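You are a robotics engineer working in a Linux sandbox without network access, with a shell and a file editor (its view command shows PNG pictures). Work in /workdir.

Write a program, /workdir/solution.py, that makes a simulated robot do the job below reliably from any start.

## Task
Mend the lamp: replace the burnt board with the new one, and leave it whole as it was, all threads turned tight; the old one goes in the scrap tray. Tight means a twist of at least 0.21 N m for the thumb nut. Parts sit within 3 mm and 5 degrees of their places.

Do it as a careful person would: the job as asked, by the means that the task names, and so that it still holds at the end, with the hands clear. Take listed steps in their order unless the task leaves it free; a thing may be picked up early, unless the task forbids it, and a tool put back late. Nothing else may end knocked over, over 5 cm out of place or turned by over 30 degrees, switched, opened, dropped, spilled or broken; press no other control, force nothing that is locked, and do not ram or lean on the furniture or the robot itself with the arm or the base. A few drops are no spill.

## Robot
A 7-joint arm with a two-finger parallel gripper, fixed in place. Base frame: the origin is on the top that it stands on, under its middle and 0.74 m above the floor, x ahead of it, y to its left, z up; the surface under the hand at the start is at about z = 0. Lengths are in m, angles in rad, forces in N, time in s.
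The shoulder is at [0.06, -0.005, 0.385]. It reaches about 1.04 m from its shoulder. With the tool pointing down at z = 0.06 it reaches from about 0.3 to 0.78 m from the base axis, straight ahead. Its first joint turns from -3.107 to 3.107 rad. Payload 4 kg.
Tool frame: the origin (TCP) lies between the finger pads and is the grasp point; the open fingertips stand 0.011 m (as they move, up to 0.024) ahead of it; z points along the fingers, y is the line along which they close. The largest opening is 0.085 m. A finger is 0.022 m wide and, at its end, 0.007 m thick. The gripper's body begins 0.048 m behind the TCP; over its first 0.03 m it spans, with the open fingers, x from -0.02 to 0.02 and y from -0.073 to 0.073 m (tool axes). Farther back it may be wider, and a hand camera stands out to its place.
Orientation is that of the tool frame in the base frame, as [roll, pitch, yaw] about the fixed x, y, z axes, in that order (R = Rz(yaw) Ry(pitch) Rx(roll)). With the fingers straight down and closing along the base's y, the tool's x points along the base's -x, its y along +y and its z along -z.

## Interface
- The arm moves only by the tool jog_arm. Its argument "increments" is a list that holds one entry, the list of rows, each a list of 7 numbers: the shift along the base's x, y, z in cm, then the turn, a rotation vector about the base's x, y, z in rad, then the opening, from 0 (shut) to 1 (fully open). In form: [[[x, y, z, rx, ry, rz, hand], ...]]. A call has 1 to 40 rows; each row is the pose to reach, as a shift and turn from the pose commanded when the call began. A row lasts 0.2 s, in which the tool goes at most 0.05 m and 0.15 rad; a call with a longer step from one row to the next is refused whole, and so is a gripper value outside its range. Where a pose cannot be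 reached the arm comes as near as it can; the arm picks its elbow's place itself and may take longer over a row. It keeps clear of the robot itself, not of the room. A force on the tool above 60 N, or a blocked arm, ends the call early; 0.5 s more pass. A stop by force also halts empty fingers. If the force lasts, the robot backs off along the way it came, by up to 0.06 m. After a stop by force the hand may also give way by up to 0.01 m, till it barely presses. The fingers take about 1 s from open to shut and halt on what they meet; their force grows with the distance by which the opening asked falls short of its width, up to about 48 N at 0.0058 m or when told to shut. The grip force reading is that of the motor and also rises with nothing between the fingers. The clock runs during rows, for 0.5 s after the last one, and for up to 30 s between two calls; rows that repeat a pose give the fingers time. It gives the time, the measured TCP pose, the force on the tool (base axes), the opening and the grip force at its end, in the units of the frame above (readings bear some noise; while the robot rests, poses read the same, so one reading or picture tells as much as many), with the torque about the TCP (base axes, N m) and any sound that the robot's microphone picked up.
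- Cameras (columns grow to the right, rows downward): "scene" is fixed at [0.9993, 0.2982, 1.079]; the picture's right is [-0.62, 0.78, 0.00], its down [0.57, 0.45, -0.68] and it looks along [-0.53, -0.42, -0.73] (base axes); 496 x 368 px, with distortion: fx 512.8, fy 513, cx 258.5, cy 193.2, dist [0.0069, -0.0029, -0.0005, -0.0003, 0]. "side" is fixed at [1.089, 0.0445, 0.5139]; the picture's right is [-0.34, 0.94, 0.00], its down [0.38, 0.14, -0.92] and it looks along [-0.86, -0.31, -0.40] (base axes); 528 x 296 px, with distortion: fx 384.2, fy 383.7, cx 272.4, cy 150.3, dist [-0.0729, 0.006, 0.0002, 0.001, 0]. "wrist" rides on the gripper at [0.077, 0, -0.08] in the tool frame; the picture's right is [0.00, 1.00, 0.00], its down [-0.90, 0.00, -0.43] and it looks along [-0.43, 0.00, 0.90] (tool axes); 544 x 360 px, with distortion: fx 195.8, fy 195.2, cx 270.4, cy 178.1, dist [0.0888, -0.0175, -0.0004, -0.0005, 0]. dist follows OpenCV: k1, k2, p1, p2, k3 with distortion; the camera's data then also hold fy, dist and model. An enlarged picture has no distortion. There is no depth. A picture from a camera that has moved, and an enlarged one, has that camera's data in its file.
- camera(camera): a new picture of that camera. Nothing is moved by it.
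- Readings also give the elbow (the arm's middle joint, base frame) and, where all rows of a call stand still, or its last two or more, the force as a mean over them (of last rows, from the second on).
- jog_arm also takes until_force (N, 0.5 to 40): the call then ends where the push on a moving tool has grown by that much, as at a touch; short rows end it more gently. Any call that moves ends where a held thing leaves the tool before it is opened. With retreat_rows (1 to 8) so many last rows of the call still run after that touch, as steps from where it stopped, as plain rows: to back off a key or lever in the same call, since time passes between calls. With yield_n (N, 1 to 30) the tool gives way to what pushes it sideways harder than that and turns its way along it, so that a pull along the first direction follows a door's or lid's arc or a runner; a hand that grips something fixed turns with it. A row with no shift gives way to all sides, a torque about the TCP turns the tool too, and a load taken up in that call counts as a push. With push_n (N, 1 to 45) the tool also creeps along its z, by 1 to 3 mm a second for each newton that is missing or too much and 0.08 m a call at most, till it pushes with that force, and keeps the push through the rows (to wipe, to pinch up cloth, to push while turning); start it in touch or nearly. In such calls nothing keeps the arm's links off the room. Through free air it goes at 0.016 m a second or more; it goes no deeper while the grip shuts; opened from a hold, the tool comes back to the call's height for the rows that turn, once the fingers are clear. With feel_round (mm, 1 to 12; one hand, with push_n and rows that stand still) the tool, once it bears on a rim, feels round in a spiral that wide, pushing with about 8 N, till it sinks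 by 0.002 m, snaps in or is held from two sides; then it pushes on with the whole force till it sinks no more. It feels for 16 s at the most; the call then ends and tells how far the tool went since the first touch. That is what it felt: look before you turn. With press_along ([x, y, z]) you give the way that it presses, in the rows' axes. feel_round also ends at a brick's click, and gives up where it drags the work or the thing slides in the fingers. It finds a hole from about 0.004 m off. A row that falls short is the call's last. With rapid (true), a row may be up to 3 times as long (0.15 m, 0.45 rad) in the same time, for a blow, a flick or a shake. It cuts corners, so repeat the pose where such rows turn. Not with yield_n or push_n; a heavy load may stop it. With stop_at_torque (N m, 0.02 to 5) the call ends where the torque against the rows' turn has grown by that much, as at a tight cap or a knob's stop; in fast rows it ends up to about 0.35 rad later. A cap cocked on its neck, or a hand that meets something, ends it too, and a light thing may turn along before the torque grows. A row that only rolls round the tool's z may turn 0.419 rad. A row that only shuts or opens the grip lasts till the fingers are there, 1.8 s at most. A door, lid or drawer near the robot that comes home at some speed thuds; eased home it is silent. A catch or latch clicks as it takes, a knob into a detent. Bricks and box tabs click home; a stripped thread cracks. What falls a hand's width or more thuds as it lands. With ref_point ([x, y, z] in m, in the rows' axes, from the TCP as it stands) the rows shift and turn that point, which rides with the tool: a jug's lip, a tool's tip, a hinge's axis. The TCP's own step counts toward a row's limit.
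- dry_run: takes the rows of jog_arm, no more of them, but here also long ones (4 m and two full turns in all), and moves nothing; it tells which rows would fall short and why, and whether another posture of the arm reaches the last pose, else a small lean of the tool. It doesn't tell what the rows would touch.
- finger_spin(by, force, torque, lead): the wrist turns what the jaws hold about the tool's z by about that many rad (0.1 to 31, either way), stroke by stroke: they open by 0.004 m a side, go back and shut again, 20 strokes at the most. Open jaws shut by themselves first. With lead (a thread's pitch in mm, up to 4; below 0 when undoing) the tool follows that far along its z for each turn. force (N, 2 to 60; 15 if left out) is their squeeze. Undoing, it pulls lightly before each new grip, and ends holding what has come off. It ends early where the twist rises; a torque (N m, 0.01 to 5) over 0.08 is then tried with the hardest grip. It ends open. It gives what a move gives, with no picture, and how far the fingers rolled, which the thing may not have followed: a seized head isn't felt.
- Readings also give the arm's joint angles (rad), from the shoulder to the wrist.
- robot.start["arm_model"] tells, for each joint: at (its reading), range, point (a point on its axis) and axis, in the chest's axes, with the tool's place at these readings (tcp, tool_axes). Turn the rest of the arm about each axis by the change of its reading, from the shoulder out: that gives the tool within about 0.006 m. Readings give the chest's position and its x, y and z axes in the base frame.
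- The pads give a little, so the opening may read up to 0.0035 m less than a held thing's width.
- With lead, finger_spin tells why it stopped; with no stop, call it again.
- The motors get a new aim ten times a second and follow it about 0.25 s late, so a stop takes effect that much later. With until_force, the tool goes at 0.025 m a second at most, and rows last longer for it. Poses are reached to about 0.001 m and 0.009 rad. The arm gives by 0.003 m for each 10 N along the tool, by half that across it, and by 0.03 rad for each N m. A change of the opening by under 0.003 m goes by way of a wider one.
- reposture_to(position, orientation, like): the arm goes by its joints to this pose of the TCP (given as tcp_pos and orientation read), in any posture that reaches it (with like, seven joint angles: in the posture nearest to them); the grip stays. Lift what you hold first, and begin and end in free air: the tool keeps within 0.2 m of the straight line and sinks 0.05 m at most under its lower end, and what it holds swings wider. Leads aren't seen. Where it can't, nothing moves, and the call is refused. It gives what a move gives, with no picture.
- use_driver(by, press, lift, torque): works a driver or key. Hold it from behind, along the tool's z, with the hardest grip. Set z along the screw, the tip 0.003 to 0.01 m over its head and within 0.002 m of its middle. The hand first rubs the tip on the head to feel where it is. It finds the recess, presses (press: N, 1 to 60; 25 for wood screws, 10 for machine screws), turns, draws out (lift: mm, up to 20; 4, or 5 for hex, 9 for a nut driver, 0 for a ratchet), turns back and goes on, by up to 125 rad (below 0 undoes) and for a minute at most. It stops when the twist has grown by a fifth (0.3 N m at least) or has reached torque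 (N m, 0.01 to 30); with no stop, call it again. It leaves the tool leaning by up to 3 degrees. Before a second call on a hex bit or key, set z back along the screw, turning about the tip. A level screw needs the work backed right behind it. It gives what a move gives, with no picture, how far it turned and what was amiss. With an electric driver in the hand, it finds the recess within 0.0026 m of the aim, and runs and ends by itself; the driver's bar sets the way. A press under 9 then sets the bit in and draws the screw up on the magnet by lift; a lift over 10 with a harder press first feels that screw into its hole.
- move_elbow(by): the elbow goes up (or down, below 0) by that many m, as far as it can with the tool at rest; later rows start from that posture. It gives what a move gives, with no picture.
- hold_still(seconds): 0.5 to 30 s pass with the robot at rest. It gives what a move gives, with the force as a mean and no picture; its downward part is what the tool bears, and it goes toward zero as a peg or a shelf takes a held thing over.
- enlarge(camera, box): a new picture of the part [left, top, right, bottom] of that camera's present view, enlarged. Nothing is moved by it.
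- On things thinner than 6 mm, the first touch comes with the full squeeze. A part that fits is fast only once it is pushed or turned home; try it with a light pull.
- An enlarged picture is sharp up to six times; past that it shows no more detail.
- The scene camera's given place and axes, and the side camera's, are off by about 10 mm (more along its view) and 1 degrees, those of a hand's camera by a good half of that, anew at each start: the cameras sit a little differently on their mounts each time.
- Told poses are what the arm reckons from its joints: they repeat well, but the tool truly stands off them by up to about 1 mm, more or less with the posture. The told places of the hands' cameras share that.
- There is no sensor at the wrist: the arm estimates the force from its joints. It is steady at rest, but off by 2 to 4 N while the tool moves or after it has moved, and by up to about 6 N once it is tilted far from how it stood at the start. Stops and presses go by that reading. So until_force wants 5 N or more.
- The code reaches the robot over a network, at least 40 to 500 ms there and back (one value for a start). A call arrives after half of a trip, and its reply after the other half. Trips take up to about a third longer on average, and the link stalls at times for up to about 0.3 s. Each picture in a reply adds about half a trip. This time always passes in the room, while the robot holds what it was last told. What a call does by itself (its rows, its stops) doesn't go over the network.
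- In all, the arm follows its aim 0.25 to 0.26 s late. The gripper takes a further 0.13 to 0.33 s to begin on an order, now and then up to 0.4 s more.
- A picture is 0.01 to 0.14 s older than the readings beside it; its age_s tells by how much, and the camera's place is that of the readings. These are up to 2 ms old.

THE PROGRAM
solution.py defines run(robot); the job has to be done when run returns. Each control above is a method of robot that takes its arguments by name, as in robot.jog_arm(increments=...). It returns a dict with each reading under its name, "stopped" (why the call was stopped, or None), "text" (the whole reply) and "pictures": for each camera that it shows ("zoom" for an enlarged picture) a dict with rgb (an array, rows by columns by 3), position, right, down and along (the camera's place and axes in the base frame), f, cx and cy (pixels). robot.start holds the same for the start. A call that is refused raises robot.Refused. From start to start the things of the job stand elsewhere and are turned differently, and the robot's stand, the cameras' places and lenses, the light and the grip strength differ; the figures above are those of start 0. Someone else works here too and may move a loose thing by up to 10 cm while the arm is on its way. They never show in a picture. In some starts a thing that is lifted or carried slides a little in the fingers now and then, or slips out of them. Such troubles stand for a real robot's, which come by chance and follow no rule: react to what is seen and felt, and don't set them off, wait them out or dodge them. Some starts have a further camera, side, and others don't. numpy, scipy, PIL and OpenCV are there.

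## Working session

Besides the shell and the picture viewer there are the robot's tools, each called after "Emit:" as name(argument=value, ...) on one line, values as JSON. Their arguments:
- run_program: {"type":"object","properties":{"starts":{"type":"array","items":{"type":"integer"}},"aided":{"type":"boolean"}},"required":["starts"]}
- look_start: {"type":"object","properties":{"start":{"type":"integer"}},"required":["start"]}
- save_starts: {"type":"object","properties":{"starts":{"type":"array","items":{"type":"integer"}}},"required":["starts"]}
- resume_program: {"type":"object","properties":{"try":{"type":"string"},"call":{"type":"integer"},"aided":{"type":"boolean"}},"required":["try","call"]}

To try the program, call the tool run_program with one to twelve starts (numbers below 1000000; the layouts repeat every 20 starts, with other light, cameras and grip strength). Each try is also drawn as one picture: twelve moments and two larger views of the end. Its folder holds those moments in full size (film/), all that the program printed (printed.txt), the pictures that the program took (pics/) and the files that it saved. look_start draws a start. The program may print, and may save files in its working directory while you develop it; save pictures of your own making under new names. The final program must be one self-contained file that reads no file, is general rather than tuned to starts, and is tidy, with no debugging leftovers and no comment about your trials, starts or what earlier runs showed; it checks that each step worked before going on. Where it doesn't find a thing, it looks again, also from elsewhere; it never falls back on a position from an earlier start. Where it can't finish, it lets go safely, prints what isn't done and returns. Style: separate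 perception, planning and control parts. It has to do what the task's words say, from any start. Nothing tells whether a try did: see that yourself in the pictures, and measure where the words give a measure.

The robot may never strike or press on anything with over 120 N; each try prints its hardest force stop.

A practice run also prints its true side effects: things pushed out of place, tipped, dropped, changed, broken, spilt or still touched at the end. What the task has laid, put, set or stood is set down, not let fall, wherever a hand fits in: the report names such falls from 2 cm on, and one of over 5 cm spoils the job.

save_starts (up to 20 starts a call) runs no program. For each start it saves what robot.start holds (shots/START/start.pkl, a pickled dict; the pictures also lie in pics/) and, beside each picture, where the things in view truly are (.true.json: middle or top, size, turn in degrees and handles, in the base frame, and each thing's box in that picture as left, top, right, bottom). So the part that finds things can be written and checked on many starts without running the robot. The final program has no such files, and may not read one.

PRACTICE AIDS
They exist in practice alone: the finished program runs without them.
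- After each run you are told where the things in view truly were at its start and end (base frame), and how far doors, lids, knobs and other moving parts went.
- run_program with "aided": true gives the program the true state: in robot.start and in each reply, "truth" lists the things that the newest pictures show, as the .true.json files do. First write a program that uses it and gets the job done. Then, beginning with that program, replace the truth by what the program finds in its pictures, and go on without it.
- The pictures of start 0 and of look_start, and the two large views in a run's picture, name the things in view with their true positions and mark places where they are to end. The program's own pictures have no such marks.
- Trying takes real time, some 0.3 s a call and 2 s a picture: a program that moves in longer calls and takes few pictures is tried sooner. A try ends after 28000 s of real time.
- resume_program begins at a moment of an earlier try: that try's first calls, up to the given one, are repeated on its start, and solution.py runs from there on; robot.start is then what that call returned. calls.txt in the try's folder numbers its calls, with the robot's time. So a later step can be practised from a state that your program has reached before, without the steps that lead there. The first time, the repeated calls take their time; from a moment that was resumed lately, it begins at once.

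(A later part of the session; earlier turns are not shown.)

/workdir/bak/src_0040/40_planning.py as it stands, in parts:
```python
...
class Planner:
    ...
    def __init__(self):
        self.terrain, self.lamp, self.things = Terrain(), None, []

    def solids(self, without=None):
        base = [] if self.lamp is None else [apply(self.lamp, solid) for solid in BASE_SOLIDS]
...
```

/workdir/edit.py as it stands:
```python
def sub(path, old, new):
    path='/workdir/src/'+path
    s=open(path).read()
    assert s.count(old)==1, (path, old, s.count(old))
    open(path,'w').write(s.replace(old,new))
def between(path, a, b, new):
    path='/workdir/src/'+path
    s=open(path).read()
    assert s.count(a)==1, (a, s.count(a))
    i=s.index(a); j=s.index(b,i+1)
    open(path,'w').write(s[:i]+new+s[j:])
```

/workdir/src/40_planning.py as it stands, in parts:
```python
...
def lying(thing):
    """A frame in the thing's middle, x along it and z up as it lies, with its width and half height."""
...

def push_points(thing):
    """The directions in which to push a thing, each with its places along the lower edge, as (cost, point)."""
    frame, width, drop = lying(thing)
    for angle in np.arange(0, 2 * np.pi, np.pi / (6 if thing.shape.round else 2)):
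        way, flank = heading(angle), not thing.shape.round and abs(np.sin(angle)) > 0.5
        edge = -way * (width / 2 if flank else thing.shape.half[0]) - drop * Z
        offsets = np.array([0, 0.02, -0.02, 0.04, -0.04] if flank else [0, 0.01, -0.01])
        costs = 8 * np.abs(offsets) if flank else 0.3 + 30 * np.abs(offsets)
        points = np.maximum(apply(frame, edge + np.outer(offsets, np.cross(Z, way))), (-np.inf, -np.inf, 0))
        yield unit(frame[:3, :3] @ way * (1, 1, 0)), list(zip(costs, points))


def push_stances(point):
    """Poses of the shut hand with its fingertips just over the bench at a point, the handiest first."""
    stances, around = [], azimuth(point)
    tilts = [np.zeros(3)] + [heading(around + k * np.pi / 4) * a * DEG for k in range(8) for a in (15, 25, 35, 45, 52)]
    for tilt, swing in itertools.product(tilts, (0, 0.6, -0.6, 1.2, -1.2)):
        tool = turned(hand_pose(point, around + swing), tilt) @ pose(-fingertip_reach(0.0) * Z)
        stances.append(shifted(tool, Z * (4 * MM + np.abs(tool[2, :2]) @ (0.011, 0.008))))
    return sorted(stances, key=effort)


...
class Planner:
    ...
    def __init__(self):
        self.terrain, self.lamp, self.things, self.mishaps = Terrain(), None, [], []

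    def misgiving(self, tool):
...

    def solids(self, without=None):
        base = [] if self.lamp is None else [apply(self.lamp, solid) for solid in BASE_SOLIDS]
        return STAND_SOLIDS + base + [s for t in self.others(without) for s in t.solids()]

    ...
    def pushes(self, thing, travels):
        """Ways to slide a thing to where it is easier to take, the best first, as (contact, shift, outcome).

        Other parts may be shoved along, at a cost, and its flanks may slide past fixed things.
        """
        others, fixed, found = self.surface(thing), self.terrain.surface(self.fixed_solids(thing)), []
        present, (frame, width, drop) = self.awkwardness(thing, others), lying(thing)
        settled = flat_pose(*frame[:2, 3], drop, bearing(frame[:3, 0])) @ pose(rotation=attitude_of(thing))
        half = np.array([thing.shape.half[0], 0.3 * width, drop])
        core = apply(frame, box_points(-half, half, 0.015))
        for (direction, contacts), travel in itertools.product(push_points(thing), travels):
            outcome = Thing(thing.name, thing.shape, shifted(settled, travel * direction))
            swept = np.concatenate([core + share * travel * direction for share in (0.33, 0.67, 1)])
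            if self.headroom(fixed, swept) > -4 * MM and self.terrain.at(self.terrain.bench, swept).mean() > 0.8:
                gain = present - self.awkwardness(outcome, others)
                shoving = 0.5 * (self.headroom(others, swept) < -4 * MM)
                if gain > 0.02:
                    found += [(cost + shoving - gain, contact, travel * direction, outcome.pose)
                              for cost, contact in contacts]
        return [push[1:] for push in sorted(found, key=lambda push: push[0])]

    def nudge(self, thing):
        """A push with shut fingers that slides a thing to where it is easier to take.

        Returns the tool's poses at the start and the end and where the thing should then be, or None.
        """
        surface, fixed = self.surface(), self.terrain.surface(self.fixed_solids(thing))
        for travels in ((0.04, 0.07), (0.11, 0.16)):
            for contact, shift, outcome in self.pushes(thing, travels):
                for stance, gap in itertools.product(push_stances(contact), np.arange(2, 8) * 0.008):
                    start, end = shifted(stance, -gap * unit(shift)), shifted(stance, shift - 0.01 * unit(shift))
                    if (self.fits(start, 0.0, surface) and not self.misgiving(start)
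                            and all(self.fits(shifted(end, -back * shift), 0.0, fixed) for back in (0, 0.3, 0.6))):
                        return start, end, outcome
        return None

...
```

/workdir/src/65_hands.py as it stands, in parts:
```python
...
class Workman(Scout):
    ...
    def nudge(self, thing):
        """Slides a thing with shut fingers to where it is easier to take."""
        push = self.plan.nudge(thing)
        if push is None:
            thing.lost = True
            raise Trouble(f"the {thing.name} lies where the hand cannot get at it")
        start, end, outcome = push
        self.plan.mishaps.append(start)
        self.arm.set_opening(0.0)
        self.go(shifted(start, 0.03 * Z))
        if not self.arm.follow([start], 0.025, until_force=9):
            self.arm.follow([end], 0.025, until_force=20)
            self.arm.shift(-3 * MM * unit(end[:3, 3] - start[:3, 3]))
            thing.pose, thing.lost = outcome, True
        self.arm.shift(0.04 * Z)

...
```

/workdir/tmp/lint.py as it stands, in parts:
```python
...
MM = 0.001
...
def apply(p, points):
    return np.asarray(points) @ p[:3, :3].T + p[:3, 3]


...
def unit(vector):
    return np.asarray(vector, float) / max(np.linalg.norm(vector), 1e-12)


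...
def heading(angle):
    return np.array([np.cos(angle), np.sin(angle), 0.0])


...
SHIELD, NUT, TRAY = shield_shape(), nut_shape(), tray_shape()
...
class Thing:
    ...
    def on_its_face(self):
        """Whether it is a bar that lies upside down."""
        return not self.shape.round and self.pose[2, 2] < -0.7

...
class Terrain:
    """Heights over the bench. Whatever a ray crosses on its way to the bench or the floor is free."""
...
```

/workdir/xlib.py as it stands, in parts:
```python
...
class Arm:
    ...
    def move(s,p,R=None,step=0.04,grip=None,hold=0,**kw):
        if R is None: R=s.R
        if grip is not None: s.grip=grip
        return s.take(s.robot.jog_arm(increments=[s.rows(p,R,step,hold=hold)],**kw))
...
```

```bash
cd /workdir && cat src/10_models.py
```

```text
# ======================================================================================
# The things: the lamp's parts, the tray and the hand
# ======================================================================================

BASE_HALF, TAB_HALF = np.array([0.105, 0.045, 0.055]), np.array([0.132, 0.014, 0.008])
STUD_X, STUD_TOP, STUD_HOLE = 0.085, 0.115, 3.8 * MM
PIN_X, PIN_TOP = 0.054, 0.063
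TRAY_FLOOR, TRAY_WALL = 0.004, 0.006
NUT_HEAD, NUT_NECK = 13.85 * MM, -2.2 * MM
THREAD_PITCH, THREAD_TURNS = 1 * MM, 6
TIGHT_TORQUE = 0.21
FULL_OPENING = 0.085


class Wires:
    """Points along a thing's edges, each with its tangent and the normals of its two faces."""

    def __init__(self):
        self.rows = np.zeros((0, 4, 3))

    def line(self, start, end, face, other_face, step=2.5 * MM):
        start, end = np.asarray(start, float), np.asarray(end, float)
        length = np.linalg.norm(end - start)
        count = max(2, int(length / (6 * MM if length > 0.06 else step)))
        shares = (np.arange(count) + 1) / (count + 1)
        rows = [(start + s * (end - start), unit(end - start), face, other_face) for s in shares]
        self.rows = np.concatenate([self.rows, rows])
        return self

    def box(self, half):
        for along, a, b in ((X, Y, Z), (Y, Z, X), (Z, X, Y)):
            for i, j in itertools.product((-1, 1), repeat=2):
                self.line((i * a + j * b - along) * half, (i * a + j * b + along) * half, i * a, j * b)
        return self

    def ring(self, centre, r, face, count, rim=False):
        """A circle of radius r round z: the rim of a cylinder, or else the mouth of a hole."""
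        spokes = [heading(a) for a in np.arange(count) * 2 * np.pi / count]
        rows = [(np.add(centre, r * s), np.cross(Z, s), face, s if rim else face) for s in spokes]
        self.rows = np.concatenate([self.rows, rows])
        return self

    def frame(self, half, face, rim=False):
        """A level rectangle with a corner at half: the rim of a block, or else a line on a face."""
        for out, along in ((X, Y), (-X, Y), (Y, X), (-Y, X)):
            self.line((out - along + Z) * half, (out + along + Z) * half, face, out if rim else face)
        return self


class Shape:
    """A kind of thing, about the middle of its box: x along its length, z up.

    tint is its colour class, found at the points tinted; face is the class of the middle of its top.
    A plain box with no such face is reversible: it is the same upside down.
    body and filling are points in its box and in its solids; fringe is a ring of points just outside it.
    """

    def __init__(self, size, tint, wires, tinted, solids=None, face=None):
        self.size, self.tint, self.wires, self.tinted, self.face = np.array(size), tint, wires.rows, tinted, face
        self.half = self.size / 2
        self.round, self.reversible = size[0] == size[1], solids is None and face is None
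        self.solids = solids or [box_corners(-self.half, self.half)]
        self.corners = np.concatenate(self.solids)
        self.middle = box_points(self.half * (-0.6, -0.5, 1), self.half * (0.6, 0.5, 1), 0.012)
        if self.round:
            self.body, self.filling = self.corners, np.vstack([self.corners, np.zeros(3)])
            self.fringe = np.array([(self.half[0] + 0.012) * heading(a) for a in np.arange(12) * np.pi / 6])
        else:
            self.body = box_points(-self.half, self.half, 0.015)
            self.filling = np.concatenate([box_points(box.min(0), box.max(0), 0.008) for box in self.solids])
            self.fringe = border_points(*(self.half[:2] + 0.012), 0.02)


def border_points(half_x, half_y, step):
    """Points round a level rectangle."""
    points = box_points((-half_x, -half_y, 0), (half_x, half_y, 0), step)
    return points[np.isclose(np.abs(points[:, :2]), (half_x, half_y)).any(1)]


def end_points(start, end, half_y):
    """Points on a level patch at each end of a bar."""
    points = box_points((start, -half_y, 0), (end, half_y, 0), 0.012)
    return np.concatenate([points, -points])


def bar_wires(half, hole_x, hole_radius):
    """The edges of a bar with a hole through each end."""
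    wires = Wires().box(half)
    for end, face in itertools.product((-1, 1), repeat=2):
        wires.ring((end * hole_x, 0, face * half[2]), hole_radius, face * Z, 20)
    return wires


def frame_shape(thickness, tint, opening_y):
    """A bar with an oblong opening and a hole for each stud."""
    half = np.array([0.098, 0.024, thickness / 2])
    wires = bar_wires(half, STUD_X, STUD_HOLE)
    for face in (-1, 1):
        wires.frame((0.06, opening_y, face * half[2]), face * Z)
    tinted = np.concatenate([border_points(0.093, 0.0195, 0.02), end_points(0.07, 0.07, 0.008)])
    return Shape(2 * half, tint, wires, tinted)


def board_shape(face):
    """A copper block with a hole for each pin and the circuit on its top."""
    half = np.array([0.065, 0.018, 0.009])
    wires = bar_wires(half, PIN_X, 3.2 * MM).frame((0.049, 0.016, half[2]), Z)
    return Shape(2 * half, "copper", wires, end_points(0.055, 0.061, 0.012) + 4 * MM * Z, face=face)


def shield_shape():
    """A plate with a skirt down each long side."""
    half, wall = np.array([0.105, 0.029, 0.007]), 4 * MM
    under, inner = half[2] - wall, half[1] - wall
    wires = Wires()
    for s in (-1, 1):
        for z, face in ((half[2], Z), (-half[2], -Z)):
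            wires.line((-half[0], s * half[1], z), (half[0], s * half[1], z), face, s * Y)
        for z, face in ((half[2], Z), (under, -Z)):
            wires.line((s * half[0], -inner, z), (s * half[0], inner, z), face, s * X)
            wires.ring((s * STUD_X, 0, z), STUD_HOLE, face, 24)
    solids = [box_corners((-half[0], -half[1], under), half)]
    solids += [box_corners((-half[0], s * inner, -half[2]), (half[0], s * half[1], under)) for s in (-1, 1)]
    return Shape(2 * half, "amber", wires, border_points(0.099, 0.022, 0.022) + under * Z, solids)


def nut_shape():
    """A knurled head on a short collar."""
    head, collar, top, neck = NUT_HEAD, 7 * MM, 10 * MM, NUT_NECK
    wires = Wires().ring(top * Z, head - 0.3 * MM, Z, 40, rim=True).ring(neck * Z, head, -Z, 40, rim=True)
    wires.ring(top * Z, 3.2 * MM, Z, 24).ring(-top * Z, 3.2 * MM, -Z, 24).ring(-top * Z, collar, -Z, 16, rim=True)
    for angle in np.arange(24) * np.pi / 12:
        sides = heading(angle - np.pi / 24), heading(angle + np.pi / 24)
        wires.line(head * heading(angle) + neck * Z, head * heading(angle) + top * Z, *sides, step=1.3 * MM)
    spokes = np.array([heading(a) for a in np.arange(12) * np.pi / 6])
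    solids = [np.concatenate([spokes * r + Z * low, spokes * r + Z * high])
              for r, low, high in ((head, neck, top), (collar, -top, neck))]
    return Shape((0.028, 0.028, 0.02), "black", wires, solids[0] * (0.75, 0.75, 0.8), solids)


def tray_shape():
    """A floor with four low walls."""
    half = np.array([0.095, 0.055, 0.015])
    solids = [box_corners(-half, (half[0], half[1], TRAY_FLOOR - half[2]))]
    for out, along in ((X, Y), (-X, Y), (Y, X), (-Y, X)):
        solids.append(box_corners((out - along - Z) * half - TRAY_WALL * out, (out + along + Z) * half))
    wires = Wires().frame(half - (2.3 * MM, 2.3 * MM, 0), Z, rim=True)
    return Shape(2 * half, "red", wires, border_points(0.083, 0.043, 0.02) + 8 * MM * Z, solids)


NEW_BOARD, BURNT_BOARD = board_shape("circuit"), board_shape("scorched")
REFLECTOR, WINDOW = frame_shape(0.014, "metal", 0.0115), frame_shape(0.012, "blue", 0.015)
SHIELD, NUT, TRAY = shield_shape(), nut_shape(), tray_shape()

# Height of each part's middle in the lamp as built.
SEAT_HEIGHT = {NEW_BOARD: 0.064, BURNT_BOARD: 0.064, REFLECTOR: 0.080, WINDOW: 0.093, SHIELD: 0.096, NUT: 0.113}

# What stays on the bench when the lamp is apart: base and tabs, and on them the studs and the pins.
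BASE_BLOCKS = [box_corners(half * (-1, -1, 0), half) for half in (BASE_HALF, TAB_HALF)]
BASE_SOLIDS = BASE_BLOCKS + [box_corners((side * x - half, -half, 0), (side * x + half, half, top)) for side in (-1, 1)
                             for x, half, top in ((STUD_X, 8 * MM, STUD_TOP), (PIN_X, 6 * MM, PIN_TOP))]

# The robot's own stand, with the distance that the arm keeps from it: plate, mast and the arm's column.
STAND_SOLIDS = [box_corners((-0.12, -0.139, 0), (0.129, 0.229, 0.11)),
                box_corners((-0.095, 0.115, 0), (-0.005, 0.205, 1)),
                box_corners((0, -0.065, 0), (0.12, 0.055, 0.5))]


class Thing:
    """A loose thing: where it was last seen, its seat in the lamp and its parking spot."""

    def __init__(self, name, shape, place=None):
        self.name, self.shape, self.pose, self.seat, self.spot = name, shape, place, None, None
        self.lost, self.handled = place is None, False

    def seated(self):
        """Whether the part is in its place in the lamp; a nut may still stand at the top of its thread."""
        if self.seat is None or self.lost:
            return False
        offset = inverse(self.seat) @ self.pose
        if self.shape.round:
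            return (np.linalg.norm(offset[:2, 3]) < 6 * MM and offset[2, 2] > np.cos(20 * DEG)
                    and -4 * MM < offset[2, 3] < THREAD_TURNS * THREAD_PITCH + 3.5 * MM)
        hole = 0.85 * self.shape.half * X
        return np.abs(np.abs(apply(offset, [hole, -hole])) - hole).max() < 5 * MM and offset[2, 2] > np.cos(8 * DEG)

    def on_its_face(self):
        """Whether it is a bar that lies upside down."""
        return not self.shape.round and self.pose[2, 2] < -0.7

    def solids(self, place=None):
        return [apply(self.pose if place is None else place, solid) for solid in self.shape.solids]


def fingertip_reach(opening):
    """How far the fingertips stand ahead of the TCP; they swing forward as the fingers close."""
    swing = opening / 0.1143 - 0.094
    return 0.011 + 0.055 * (np.sqrt(1 - swing ** 2) - 0.76)


def finger_solids(opening):
    """Convex pieces, in the tool frame, that cover the fingers and the palm."""
    gap, tip = opening / 2, fingertip_reach(opening)
    solids = [box_corners((-0.02, -0.035, -0.1), (0.02, 0.035, -0.056))]
    for side in (np.array([1, 1, 1]), np.array([1, -1, 1])):
        pad = box_corners((-0.011, gap, tip - 0.04), (0.011, gap + 0.007, tip))
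        backing = box_corners((-0.011, gap + 0.004, tip - 0.04), (0.011, gap + 0.014, tip - 0.012))
        joint = box_corners((-0.016, gap + 0.001, tip - 0.055), (0.016, gap + 0.022, tip - 0.043))
        knuckle = box_corners((-0.02, 0.01, -0.1), (0.02, 0.06, -0.075))
        solids += [np.concatenate([pad, backing]) * side, np.concatenate([joint, knuckle]) * side]
    return solids


@functools.lru_cache(None)
def hand_points(opening):
    """Points, in the tool frame, on the parts of the hand that could meet something."""
    gap, tip = opening / 2, fingertip_reach(opening)
    finger = np.concatenate([box_points((-0.011, gap, tip), (0.011, gap + 0.008, tip), 0.011),
                             box_points((-0.011, gap, tip - 0.026), (0.011, gap + 0.015, tip - 0.013), 0.015),
                             box_points((-0.017, gap, tip - 0.043), (0.017, gap + 0.026, tip - 0.043), 0.017)])
    palm = box_points((-0.02, -0.073, -0.064), (0.02, 0.073, -0.048), 0.02)
    body = [0.046 * heading(a) - depth * Z
            for a in np.arange(16) * np.pi / 8 for depth in (0.08, 0.095, 0.11, 0.13, 0.15, 0.2, 0.3)]
    camera = box_points((0.06, -0.03, -0.14), (0.105, 0.03, -0.06), 0.03)
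    plug = box_points((-0.065, -0.025, -0.15), (-0.065, 0.025, -0.105), 0.025)
    return np.concatenate([finger, finger * (1, -1, 1), palm, body, camera, plug])
```

```bash
cd /workdir && cat src/00_head.py | sed -n 1,149p; awk -F'[][ ]' '$2>=812 && $2<=850' runs/027_start84/log.txt | cut -c1-200 | head -20
```

```text
"""Mend the UV lamp: take it apart, swap the burnt board for the new one and build it up again.

Perception fits wire models of the parts to the wrist camera's pictures, planning picks grasps,
parking places and paths, control moves the arm, and the job strings the steps together.
Lengths are in metres and angles in radians; a pose is a 4 x 4 matrix in the base frame.
"""
import collections
import contextlib
import copy
import functools
import itertools

import cv2
import numpy as np
from scipy import ndimage
from scipy.spatial.transform import Rotation

MM = 0.001
DEG = np.pi / 180
X, Y, Z = np.eye(3)


class Trouble(Exception):
    """A step did not work out and may be tried again."""


class GiveUp(Exception):
    """The job cannot be finished."""


# ======================================================================================
# Geometry
# ======================================================================================

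def turn(vector):
    """The matrix of a rotation vector."""
    return cv2.Rodrigues(np.asarray(vector, float))[0]


def turn_between(start, end):
    """The rotation vector, in base axes, that takes one pose's axes to another's."""
    return Rotation.from_matrix(end[:3, :3] @ start[:3, :3].T).as_rotvec()


def twist_between(start, end):
    """The shift and the turn from one pose to another, in base axes."""
    return np.r_[end[:3, 3] - start[:3, 3], turn_between(start, end)]


def pose(position=(0, 0, 0), rotation=np.eye(3)):
    result = np.eye(4)
    result[:3, :3], result[:3, 3] = rotation, position
    return result


def flat_pose(x, y, z, yaw):
    return pose((x, y, z), turn(Z * yaw))


def inverse(p):
    return pose(-p[:3, :3].T @ p[:3, 3], p[:3, :3].T)


def apply(p, points):
    return np.asarray(points) @ p[:3, :3].T + p[:3, 3]


def apply_all(poses, points):
    """The points as each of many poses carries them: poses x points x 3."""
    return np.asarray(points) @ poses[:, :3, :3].transpose(0, 2, 1) + poses[:, None, :3, 3]


def shifted(p, shift):
    return pose(p[:3, 3] + shift, p[:3, :3])


def at_height(p, z):
    return shifted(p, Z * (z - p[2, 3]))


def turned(p, vector, about=None):
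    """The pose turned about base axes through a point (its own origin unless given)."""
    about = p[:3, 3] if about is None else np.asarray(about)
    rotation = turn(vector)
    return pose(about + rotation @ (p[:3, 3] - about), rotation @ p[:3, :3])


def moved(p, twist, axes):
    """The pose shifted by twist[:3] and turned on the spot by twist[3:], both in the given axes."""
    return pose(p[:3, 3] + axes @ twist[:3], turn(axes @ twist[3:6]) @ p[:3, :3])


def moved_all(p, twists, axes):
    poses = np.tile(p, (len(twists), 1, 1))
    poses[:, :3, :3] = Rotation.from_rotvec(twists[:, 3:] @ axes.T).as_matrix() @ p[:3, :3]
    poses[:, :3, 3] += twists[:, :3] @ axes.T
    return poses


def unit(vector):
    return np.asarray(vector, float) / max(np.linalg.norm(vector), 1e-12)


def wrap(angle):
    return (angle + np.pi) % (2 * np.pi) - np.pi


def bearing(vector):
    return float(np.arctan2(vector[1], vector[0]))


def heading(angle):
    return np.array([np.cos(angle), np.sin(angle), 0.0])


def angle_between(a, b):
    return float(np.arccos(np.clip(unit(a) @ unit(b), -1, 1)))


def distance(a, b):
    return float(np.linalg.norm(a[:3, 3] - b[:3, 3]))


def separation(a, b):
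    """How far two poses are apart, as the shift of a point a bar's half length from their origin."""
    return distance(a, b) + 0.08 * np.linalg.norm(turn_between(a, b))


def box_corners(low, high):
    return np.array(list(itertools.product(*zip(low, high))), float)


def box_points(low, high, step):
    """A lattice that fills a box."""
    axes = [np.linspace(a, b, int(np.ceil(abs(b - a) / step)) + 1) for a, b in zip(low, high)]
    return np.stack(np.meshgrid(*axes, indexing="ij"), -1).reshape(-1, 3)


def box_distance(points, corners):
    """How far points lie outside an upright box; inside it, less than zero."""
    beyond = np.maximum(corners.min(0) - points, points - corners.max(0))
    return np.linalg.norm(np.maximum(beyond, 0), axis=1) + np.minimum(beyond.max(1), 0)


def hand_pose(position, yaw, lean=0.0):
    """Fingers down, the camera's side towards yaw, the fingertips leaning that way by lean."""
    return pose(position, turn(Z * yaw) @ turn(-Y * lean) @ np.diag([1.0, -1.0, -1.0]))


[817 2057s]    find_in_hand SHIELD (555.9 -61.8 20.1 y-0.4 t0.3) q0.94 err [-0.1  0.2 -0.9] yaw -0.4 true tilt 0 from (555.7 -61.5 20.3 y-0.4 t0.1)
[817 2057s]    -> grip x0.2 y0.3 z15.7 pitch 0.7 w0.0580
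[817 2057s]    -> armed 9
[817 2057s] insert (550.2 -186.9 96.0 y-0.3 t0.0)  q [-0.3  1.  -0.2  1.7  0.4  0.5 -0.2]
[819 2057s] INJECTED DROP shield [0.5494, -0.1864, 0.1496]
[819 2057s] PRINT Trying again: the thing slipped out of the fingers.
[819 2057s] recover  q [-0.6  0.8 -0.3  1.6  0.3  0.8  0.1]
[820 2064s] hunt shield  q [-0.6  0.7 -0.4  1.5  0.3  0.9  0.1]
[820 2064s] study shield [ 0.55  -0.187  0.   ] {'close': False} q [-0.6  0.7 -0.4  1.5  0.3  0.9  0.1]
[830 2080s]    -> (['(559.5 -95.3 7.0 y-7.1 t180.0) q0.78', '(565.1 -97.9 6.9 y-7.2 t0.1) q0.53', '(556.1 -102.2 29.0 y0.9 t90.0) q0.21'], 'err [ 0.5 -1.3 -0. ] yaw -0.1 true tilt 180')
[830 2080s] study shield [ 0.56  -0.095  0.007] {'close': True} q [-0.4  0.7  0.   1.5 -0.   1.  -1.2]
[839 2119s]    -> (['(559.5 -94.6 7.0 y172.9 t180.0) q0.88', '(555.7 -94.1 6.9 y173.0 t0.1) q0.50', '(561.7 -95.3 29.0 y170.2 t90.0) q0.09'], 'err [ 0.5 -0.6 -0. ] yaw -0.1 true tilt 180')
[839 2119s] nudge shield  q [-0.6  0.9 -0.6  1.6  0.7  0.8  0.7]
[846 2143s] hunt shield  q [-0.   0.9  0.1  1.7  0.4  0.4 -1. ]
[846 2143s] study shield [ 0.49  -0.086  0.   ] {'close': False} q [-0.   0.9  0.1  1.7  0.4  0.4 -1. ]
```

```bash
cd /workdir && cat > tmp/e301.py <<'EOF'
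from edit import *
f='src/40_planning.py'
between(f,'def push_points(thing):','def push_stances(point):','''def push_points(thing):
    """The directions in which to push a thing, each with its places along the lower edge, as (cost, point).

    An overturned shield is a trough, whose ends the fingers meet only at the walls.
    """
    frame, width, drop = lying(thing)
    trough = thing.shape is SHIELD and thing.on_its_face()
    ends = [width / 2 - 2 * MM, 2 * MM - width / 2] if trough else [0, 0.01, -0.01]
    for angle in np.arange(0, 2 * np.pi, np.pi / (6 if thing.shape.round else 2)):
        way, flank = heading(angle), not thing.shape.round and abs(np.sin(angle)) > 0.5
        edge = -way * (width / 2 if flank else thing.shape.half[0]) - drop * Z
        offsets = np.array([0, 0.02, -0.02, 0.04, -0.04] if flank else ends)
        costs = 8 * np.abs(offsets) if flank else 0.3 + np.minimum(30 * np.abs(offsets), 0.3)
        points = np.maximum(apply(frame, edge + np.outer(offsets, np.cross(Z, way))), (-np.inf, -np.inf, 0))
        yield unit(frame[:3, :3] @ way * (1, 1, 0)), list(zip(costs, points))


''')
sub(f,'''        self.terrain, self.lamp, self.things, self.mishaps = Terrain(), None, [], []
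''','''        self.terrain, self.lamp, self.things = Terrain(), None, []
        self.mishaps, self.pushed = [], []
''')
sub(f,'''    def solids(self, without=None):
        base = []''','''    def times_pushed(self, point):
        """How often a push has been tried at this point, which tells that the thing did not move."""
        return sum(np.linalg.norm(point - other) < 6 * MM for other in self.pushed)

    def solids(self, without=None):
        base = []''')
sub(f,'''                    found += [(cost + shoving - gain, contact, travel * direction, outcome.pose)
                              for cost, contact in contacts]''','''                    found += [(cost + shoving - gain + self.times_pushed(contact), contact, travel * direction,
                               outcome.pose) for cost, contact in contacts]''')
sub(f,'''        Returns the tool's poses at the start and the end and where the thing should then be, or None.
''','''        Returns the point pushed, the tool's poses at the start and the end and where the thing should then be, or None.
''')
sub(f,'''                        return start, end, outcome''','''                        return contact, start, end, outcome''')
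f='src/65_hands.py'
sub(f,'''        start, end, outcome = push
        self.plan.mishaps.append(start)
''','''        contact, start, end, outcome = push
        self.plan.pushed.append(contact)
        self.plan.mishaps.append(start)
''')
EOF
cat edit.py; PYTHONPATH=. python3 tmp/e301.py && grep -n "nudge" t*.py src/9* | head -20
```

```text
def sub(path, old, new):
    path='/workdir/src/'+path
    s=open(path).read()
    assert s.count(old)==1, (path, old, s.count(old))
    open(path,'w').write(s.replace(old,new))
def between(path, a, b, new):
    path='/workdir/src/'+path
    s=open(path).read()
    assert s.count(a)==1, (a, s.count(a))
    i=s.index(a); j=s.index(b,i+1)
    open(path,'w').write(s[:i]+new+s[j:])Traceback (most recent call last):
  File "/workdir/tmp/e301.py", line 3, in <module>
    between(f,'def push_points(thing):','def push_stances(point):','''def push_points(thing):
    ~~~~~~~^^^^^^^^^^^^^^^^^^^^^^^^^^^^^^^^^^^^^^^^^^^^^^^^^^^^^^^^^^^^^^^^^^^^^^^^^^^^^^^^^^
        """The directions in which to push a thing, each with its places along the lower edge, as (cost, point).
        ^^^^^^^^^^^^^^^^^^^^^^^^^^^^^^^^^^^^^^^^^^^^^^^^^^^^^^^^^^^^^^^^^^^^^^^^^^^^^^^^^^^^^^^^^^^^^^^^^^^^^^^^
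    ...<14 lines>...
    
    
    ''')
    ^^^^
  File "/workdir/edit.py", line 8, in between
    s=open(path).read()
      ~~~~^^^^^^
FileNotFoundError: [Errno 2] No such file or directory: '/workdir/src/src/40_planning.py'
```

```bash
cd /workdir && sed -i "s#f='src/#f='#" tmp/e301.py && PYTHONPATH=. python3 tmp/e301.py && grep -n "nudge" t*.py src/9* | cut -c1-160 | head -20; cat t27.py
```

```text
t10.py:34:r=tm('nudge3',lambda:P.nudge(b)); print(r and [desc(x) for x in r])
t11.py:25:    r=P.nudge(t)
t25.py:10:    r=P.nudge(t)
t27.py:24:    r=P.nudge(t)
t29.py:5:r=P.nudge(t); print(r and [desc(L@x) for x in r], desc(L@t.pose))
src/95_dev.py:84:for _n in ('insert', 'recover', 'nudge', 'unscrew', 'tighten', 'run_down', 'turn_over'): _wrapm(Workman, _n)
# synthetic recovery planning: random flat landings near the lamp; counts steps / STUCK
from t11 import *
import multiprocessing as mp
def settle(n):
    a=angle_between(n.pose[:3,2],Z)/DEG
    if n.shape.round:
        b=0 if a<25 else 53 if a<68 else 90 if a<117 else 180
        att=turn(Z*(bearing(n.pose[:3,2])+np.pi/2))@turn(X*b*DEG)
    else:
        b=0 if a<60 else 90 if a<120 else 180; att=turn(Z*bearing(n.pose[:3,0]))@turn(X*b*DEG)
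    n.pose=pose((*n.pose[:2,3],resting_height(n.shape,att)),att); return b
def step(P,t,goals,limit):
    def carry(g,lim=PROPER):
        r=g and P.taking(t,g,lim)
        if r: t.pose=P.goal_in_hand(t,inverse(r[0])@t.pose,g)
        return bool(r)
    if carry(goals,limit): return 'go'
    g=t.on_its_face() and P.end_grasp(t,P.surface(t))
    if g:
        s=P.somersault(t,inverse(g[0])@t.pose)
        if s: t.pose=s[1]; return 'flip'
    if any(map(carry,P.staging_goals(t))): return 'park'
    if carry(P.parking_goals(t,[attitude_of(t)]),np.inf): return 'any'
    r=P.nudge(t)
    if r: t.pose=r[2]; P.mishaps.append(r[0]); return 'push'
    return 'STUCK'
def work(a):
    s,name=a; rng=np.random.default_rng([s,len(name),SEED]); P,th=synth(s); n=th[name]; out=[]; t0=time.time()
    th['burnt'].pose=shifted(th['tray'].pose,-.002*Z)
    for k in ('new','reflector','window','shield'):
        if k==name: break
        th[k].pose=th[k].seat
    for trial in range(3):
        att=attitudes(n.shape)[rng.integers(len(attitudes(n.shape)))]; P.mishaps=[]
        for _ in range(3000):
            p=P.lamp@pose((rng.uniform(-.2,.2),rng.uniform(-.14,.14),resting_height(n.shape,att)),turn(Z*(rng.uniform(-3,3) if n.shape.round else rng.normal()*.4))@att)
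            g=min(gap_to(n.shape,p,P.lamp,BASE_BLOCKS),*P.gaps(n,p).values())
            if 0<g<(.004 if trial<2 else 1) and P.terrain.at(P.terrain.height,apply(p,n.shape.filling)).max()==0 and gap_to(n.shape,p,np.eye(4),STAND_SOLIDS)>0: break
        n.pose=p; txt=['%d'%settle(n)]
        if SEED%2 and not n.shape.round:
            for _ in range(5000):
                yaw=rng.uniform(-3,3); Rm=turn(Z*yaw)@turn(Y*rng.uniform(12,55)*DEG)@turn(X*rng.normal()*12*DEG)@att
                p=P.lamp@pose((rng.uniform(-.17,.17),rng.uniform(-.13,.13),resting_height(n.shape,Rm)),Rm)
                pts=apply(inverse(P.lamp)@p,n.shape.filling); d=box_distance(pts,BASE_BLOCKS[0]); k=d.argmin()
                if 0<d[k]<.002 and pts[k,2]>.05 and n.shape.filling[k,0]<0 and min(P.gaps(n,p).values())>0 and gap_to(n.shape,p,P.lamp,BASE_SOLIDS)>0 and P.terrain.at(P.terrain.height,apply(p,n.shape.filling)).max()==0: break
            n.pose=p; txt=['lean%.0f'%(angle_between(p[:3,2],Z)/DEG)]
        where=(inverse(P.lamp)@p)
        for k in range(9):
            t=step(P,n,P.seat_goals(n),NEAT)
            if t in('go','STUCK','NOFLIP'): txt.append(t); break
            txt.append(t+'%d'%settle(n))
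        if txt[-1]!='go': txt.append('!!'+desc(where)+' now '+desc(inverse(P.lamp)@n.pose)); pickle.dump((P,n.name),open(f'tmp/stuck_{s}_{name}_{trial}.pkl','wb'))
        out.append(' '.join(txt))
    return '%d %s: %s %.0fs'%(s,name,' | '.join(out),time.time()-t0)
SEED=int(sys.argv[1])
if __name__=='__main__':
    with mp.Pool(2) as p:
        for l in p.imap(work,[(s,n) for n in sys.argv[2].split(',') for s in map(int,sys.argv[3:])]): print(l,flush=True)
```

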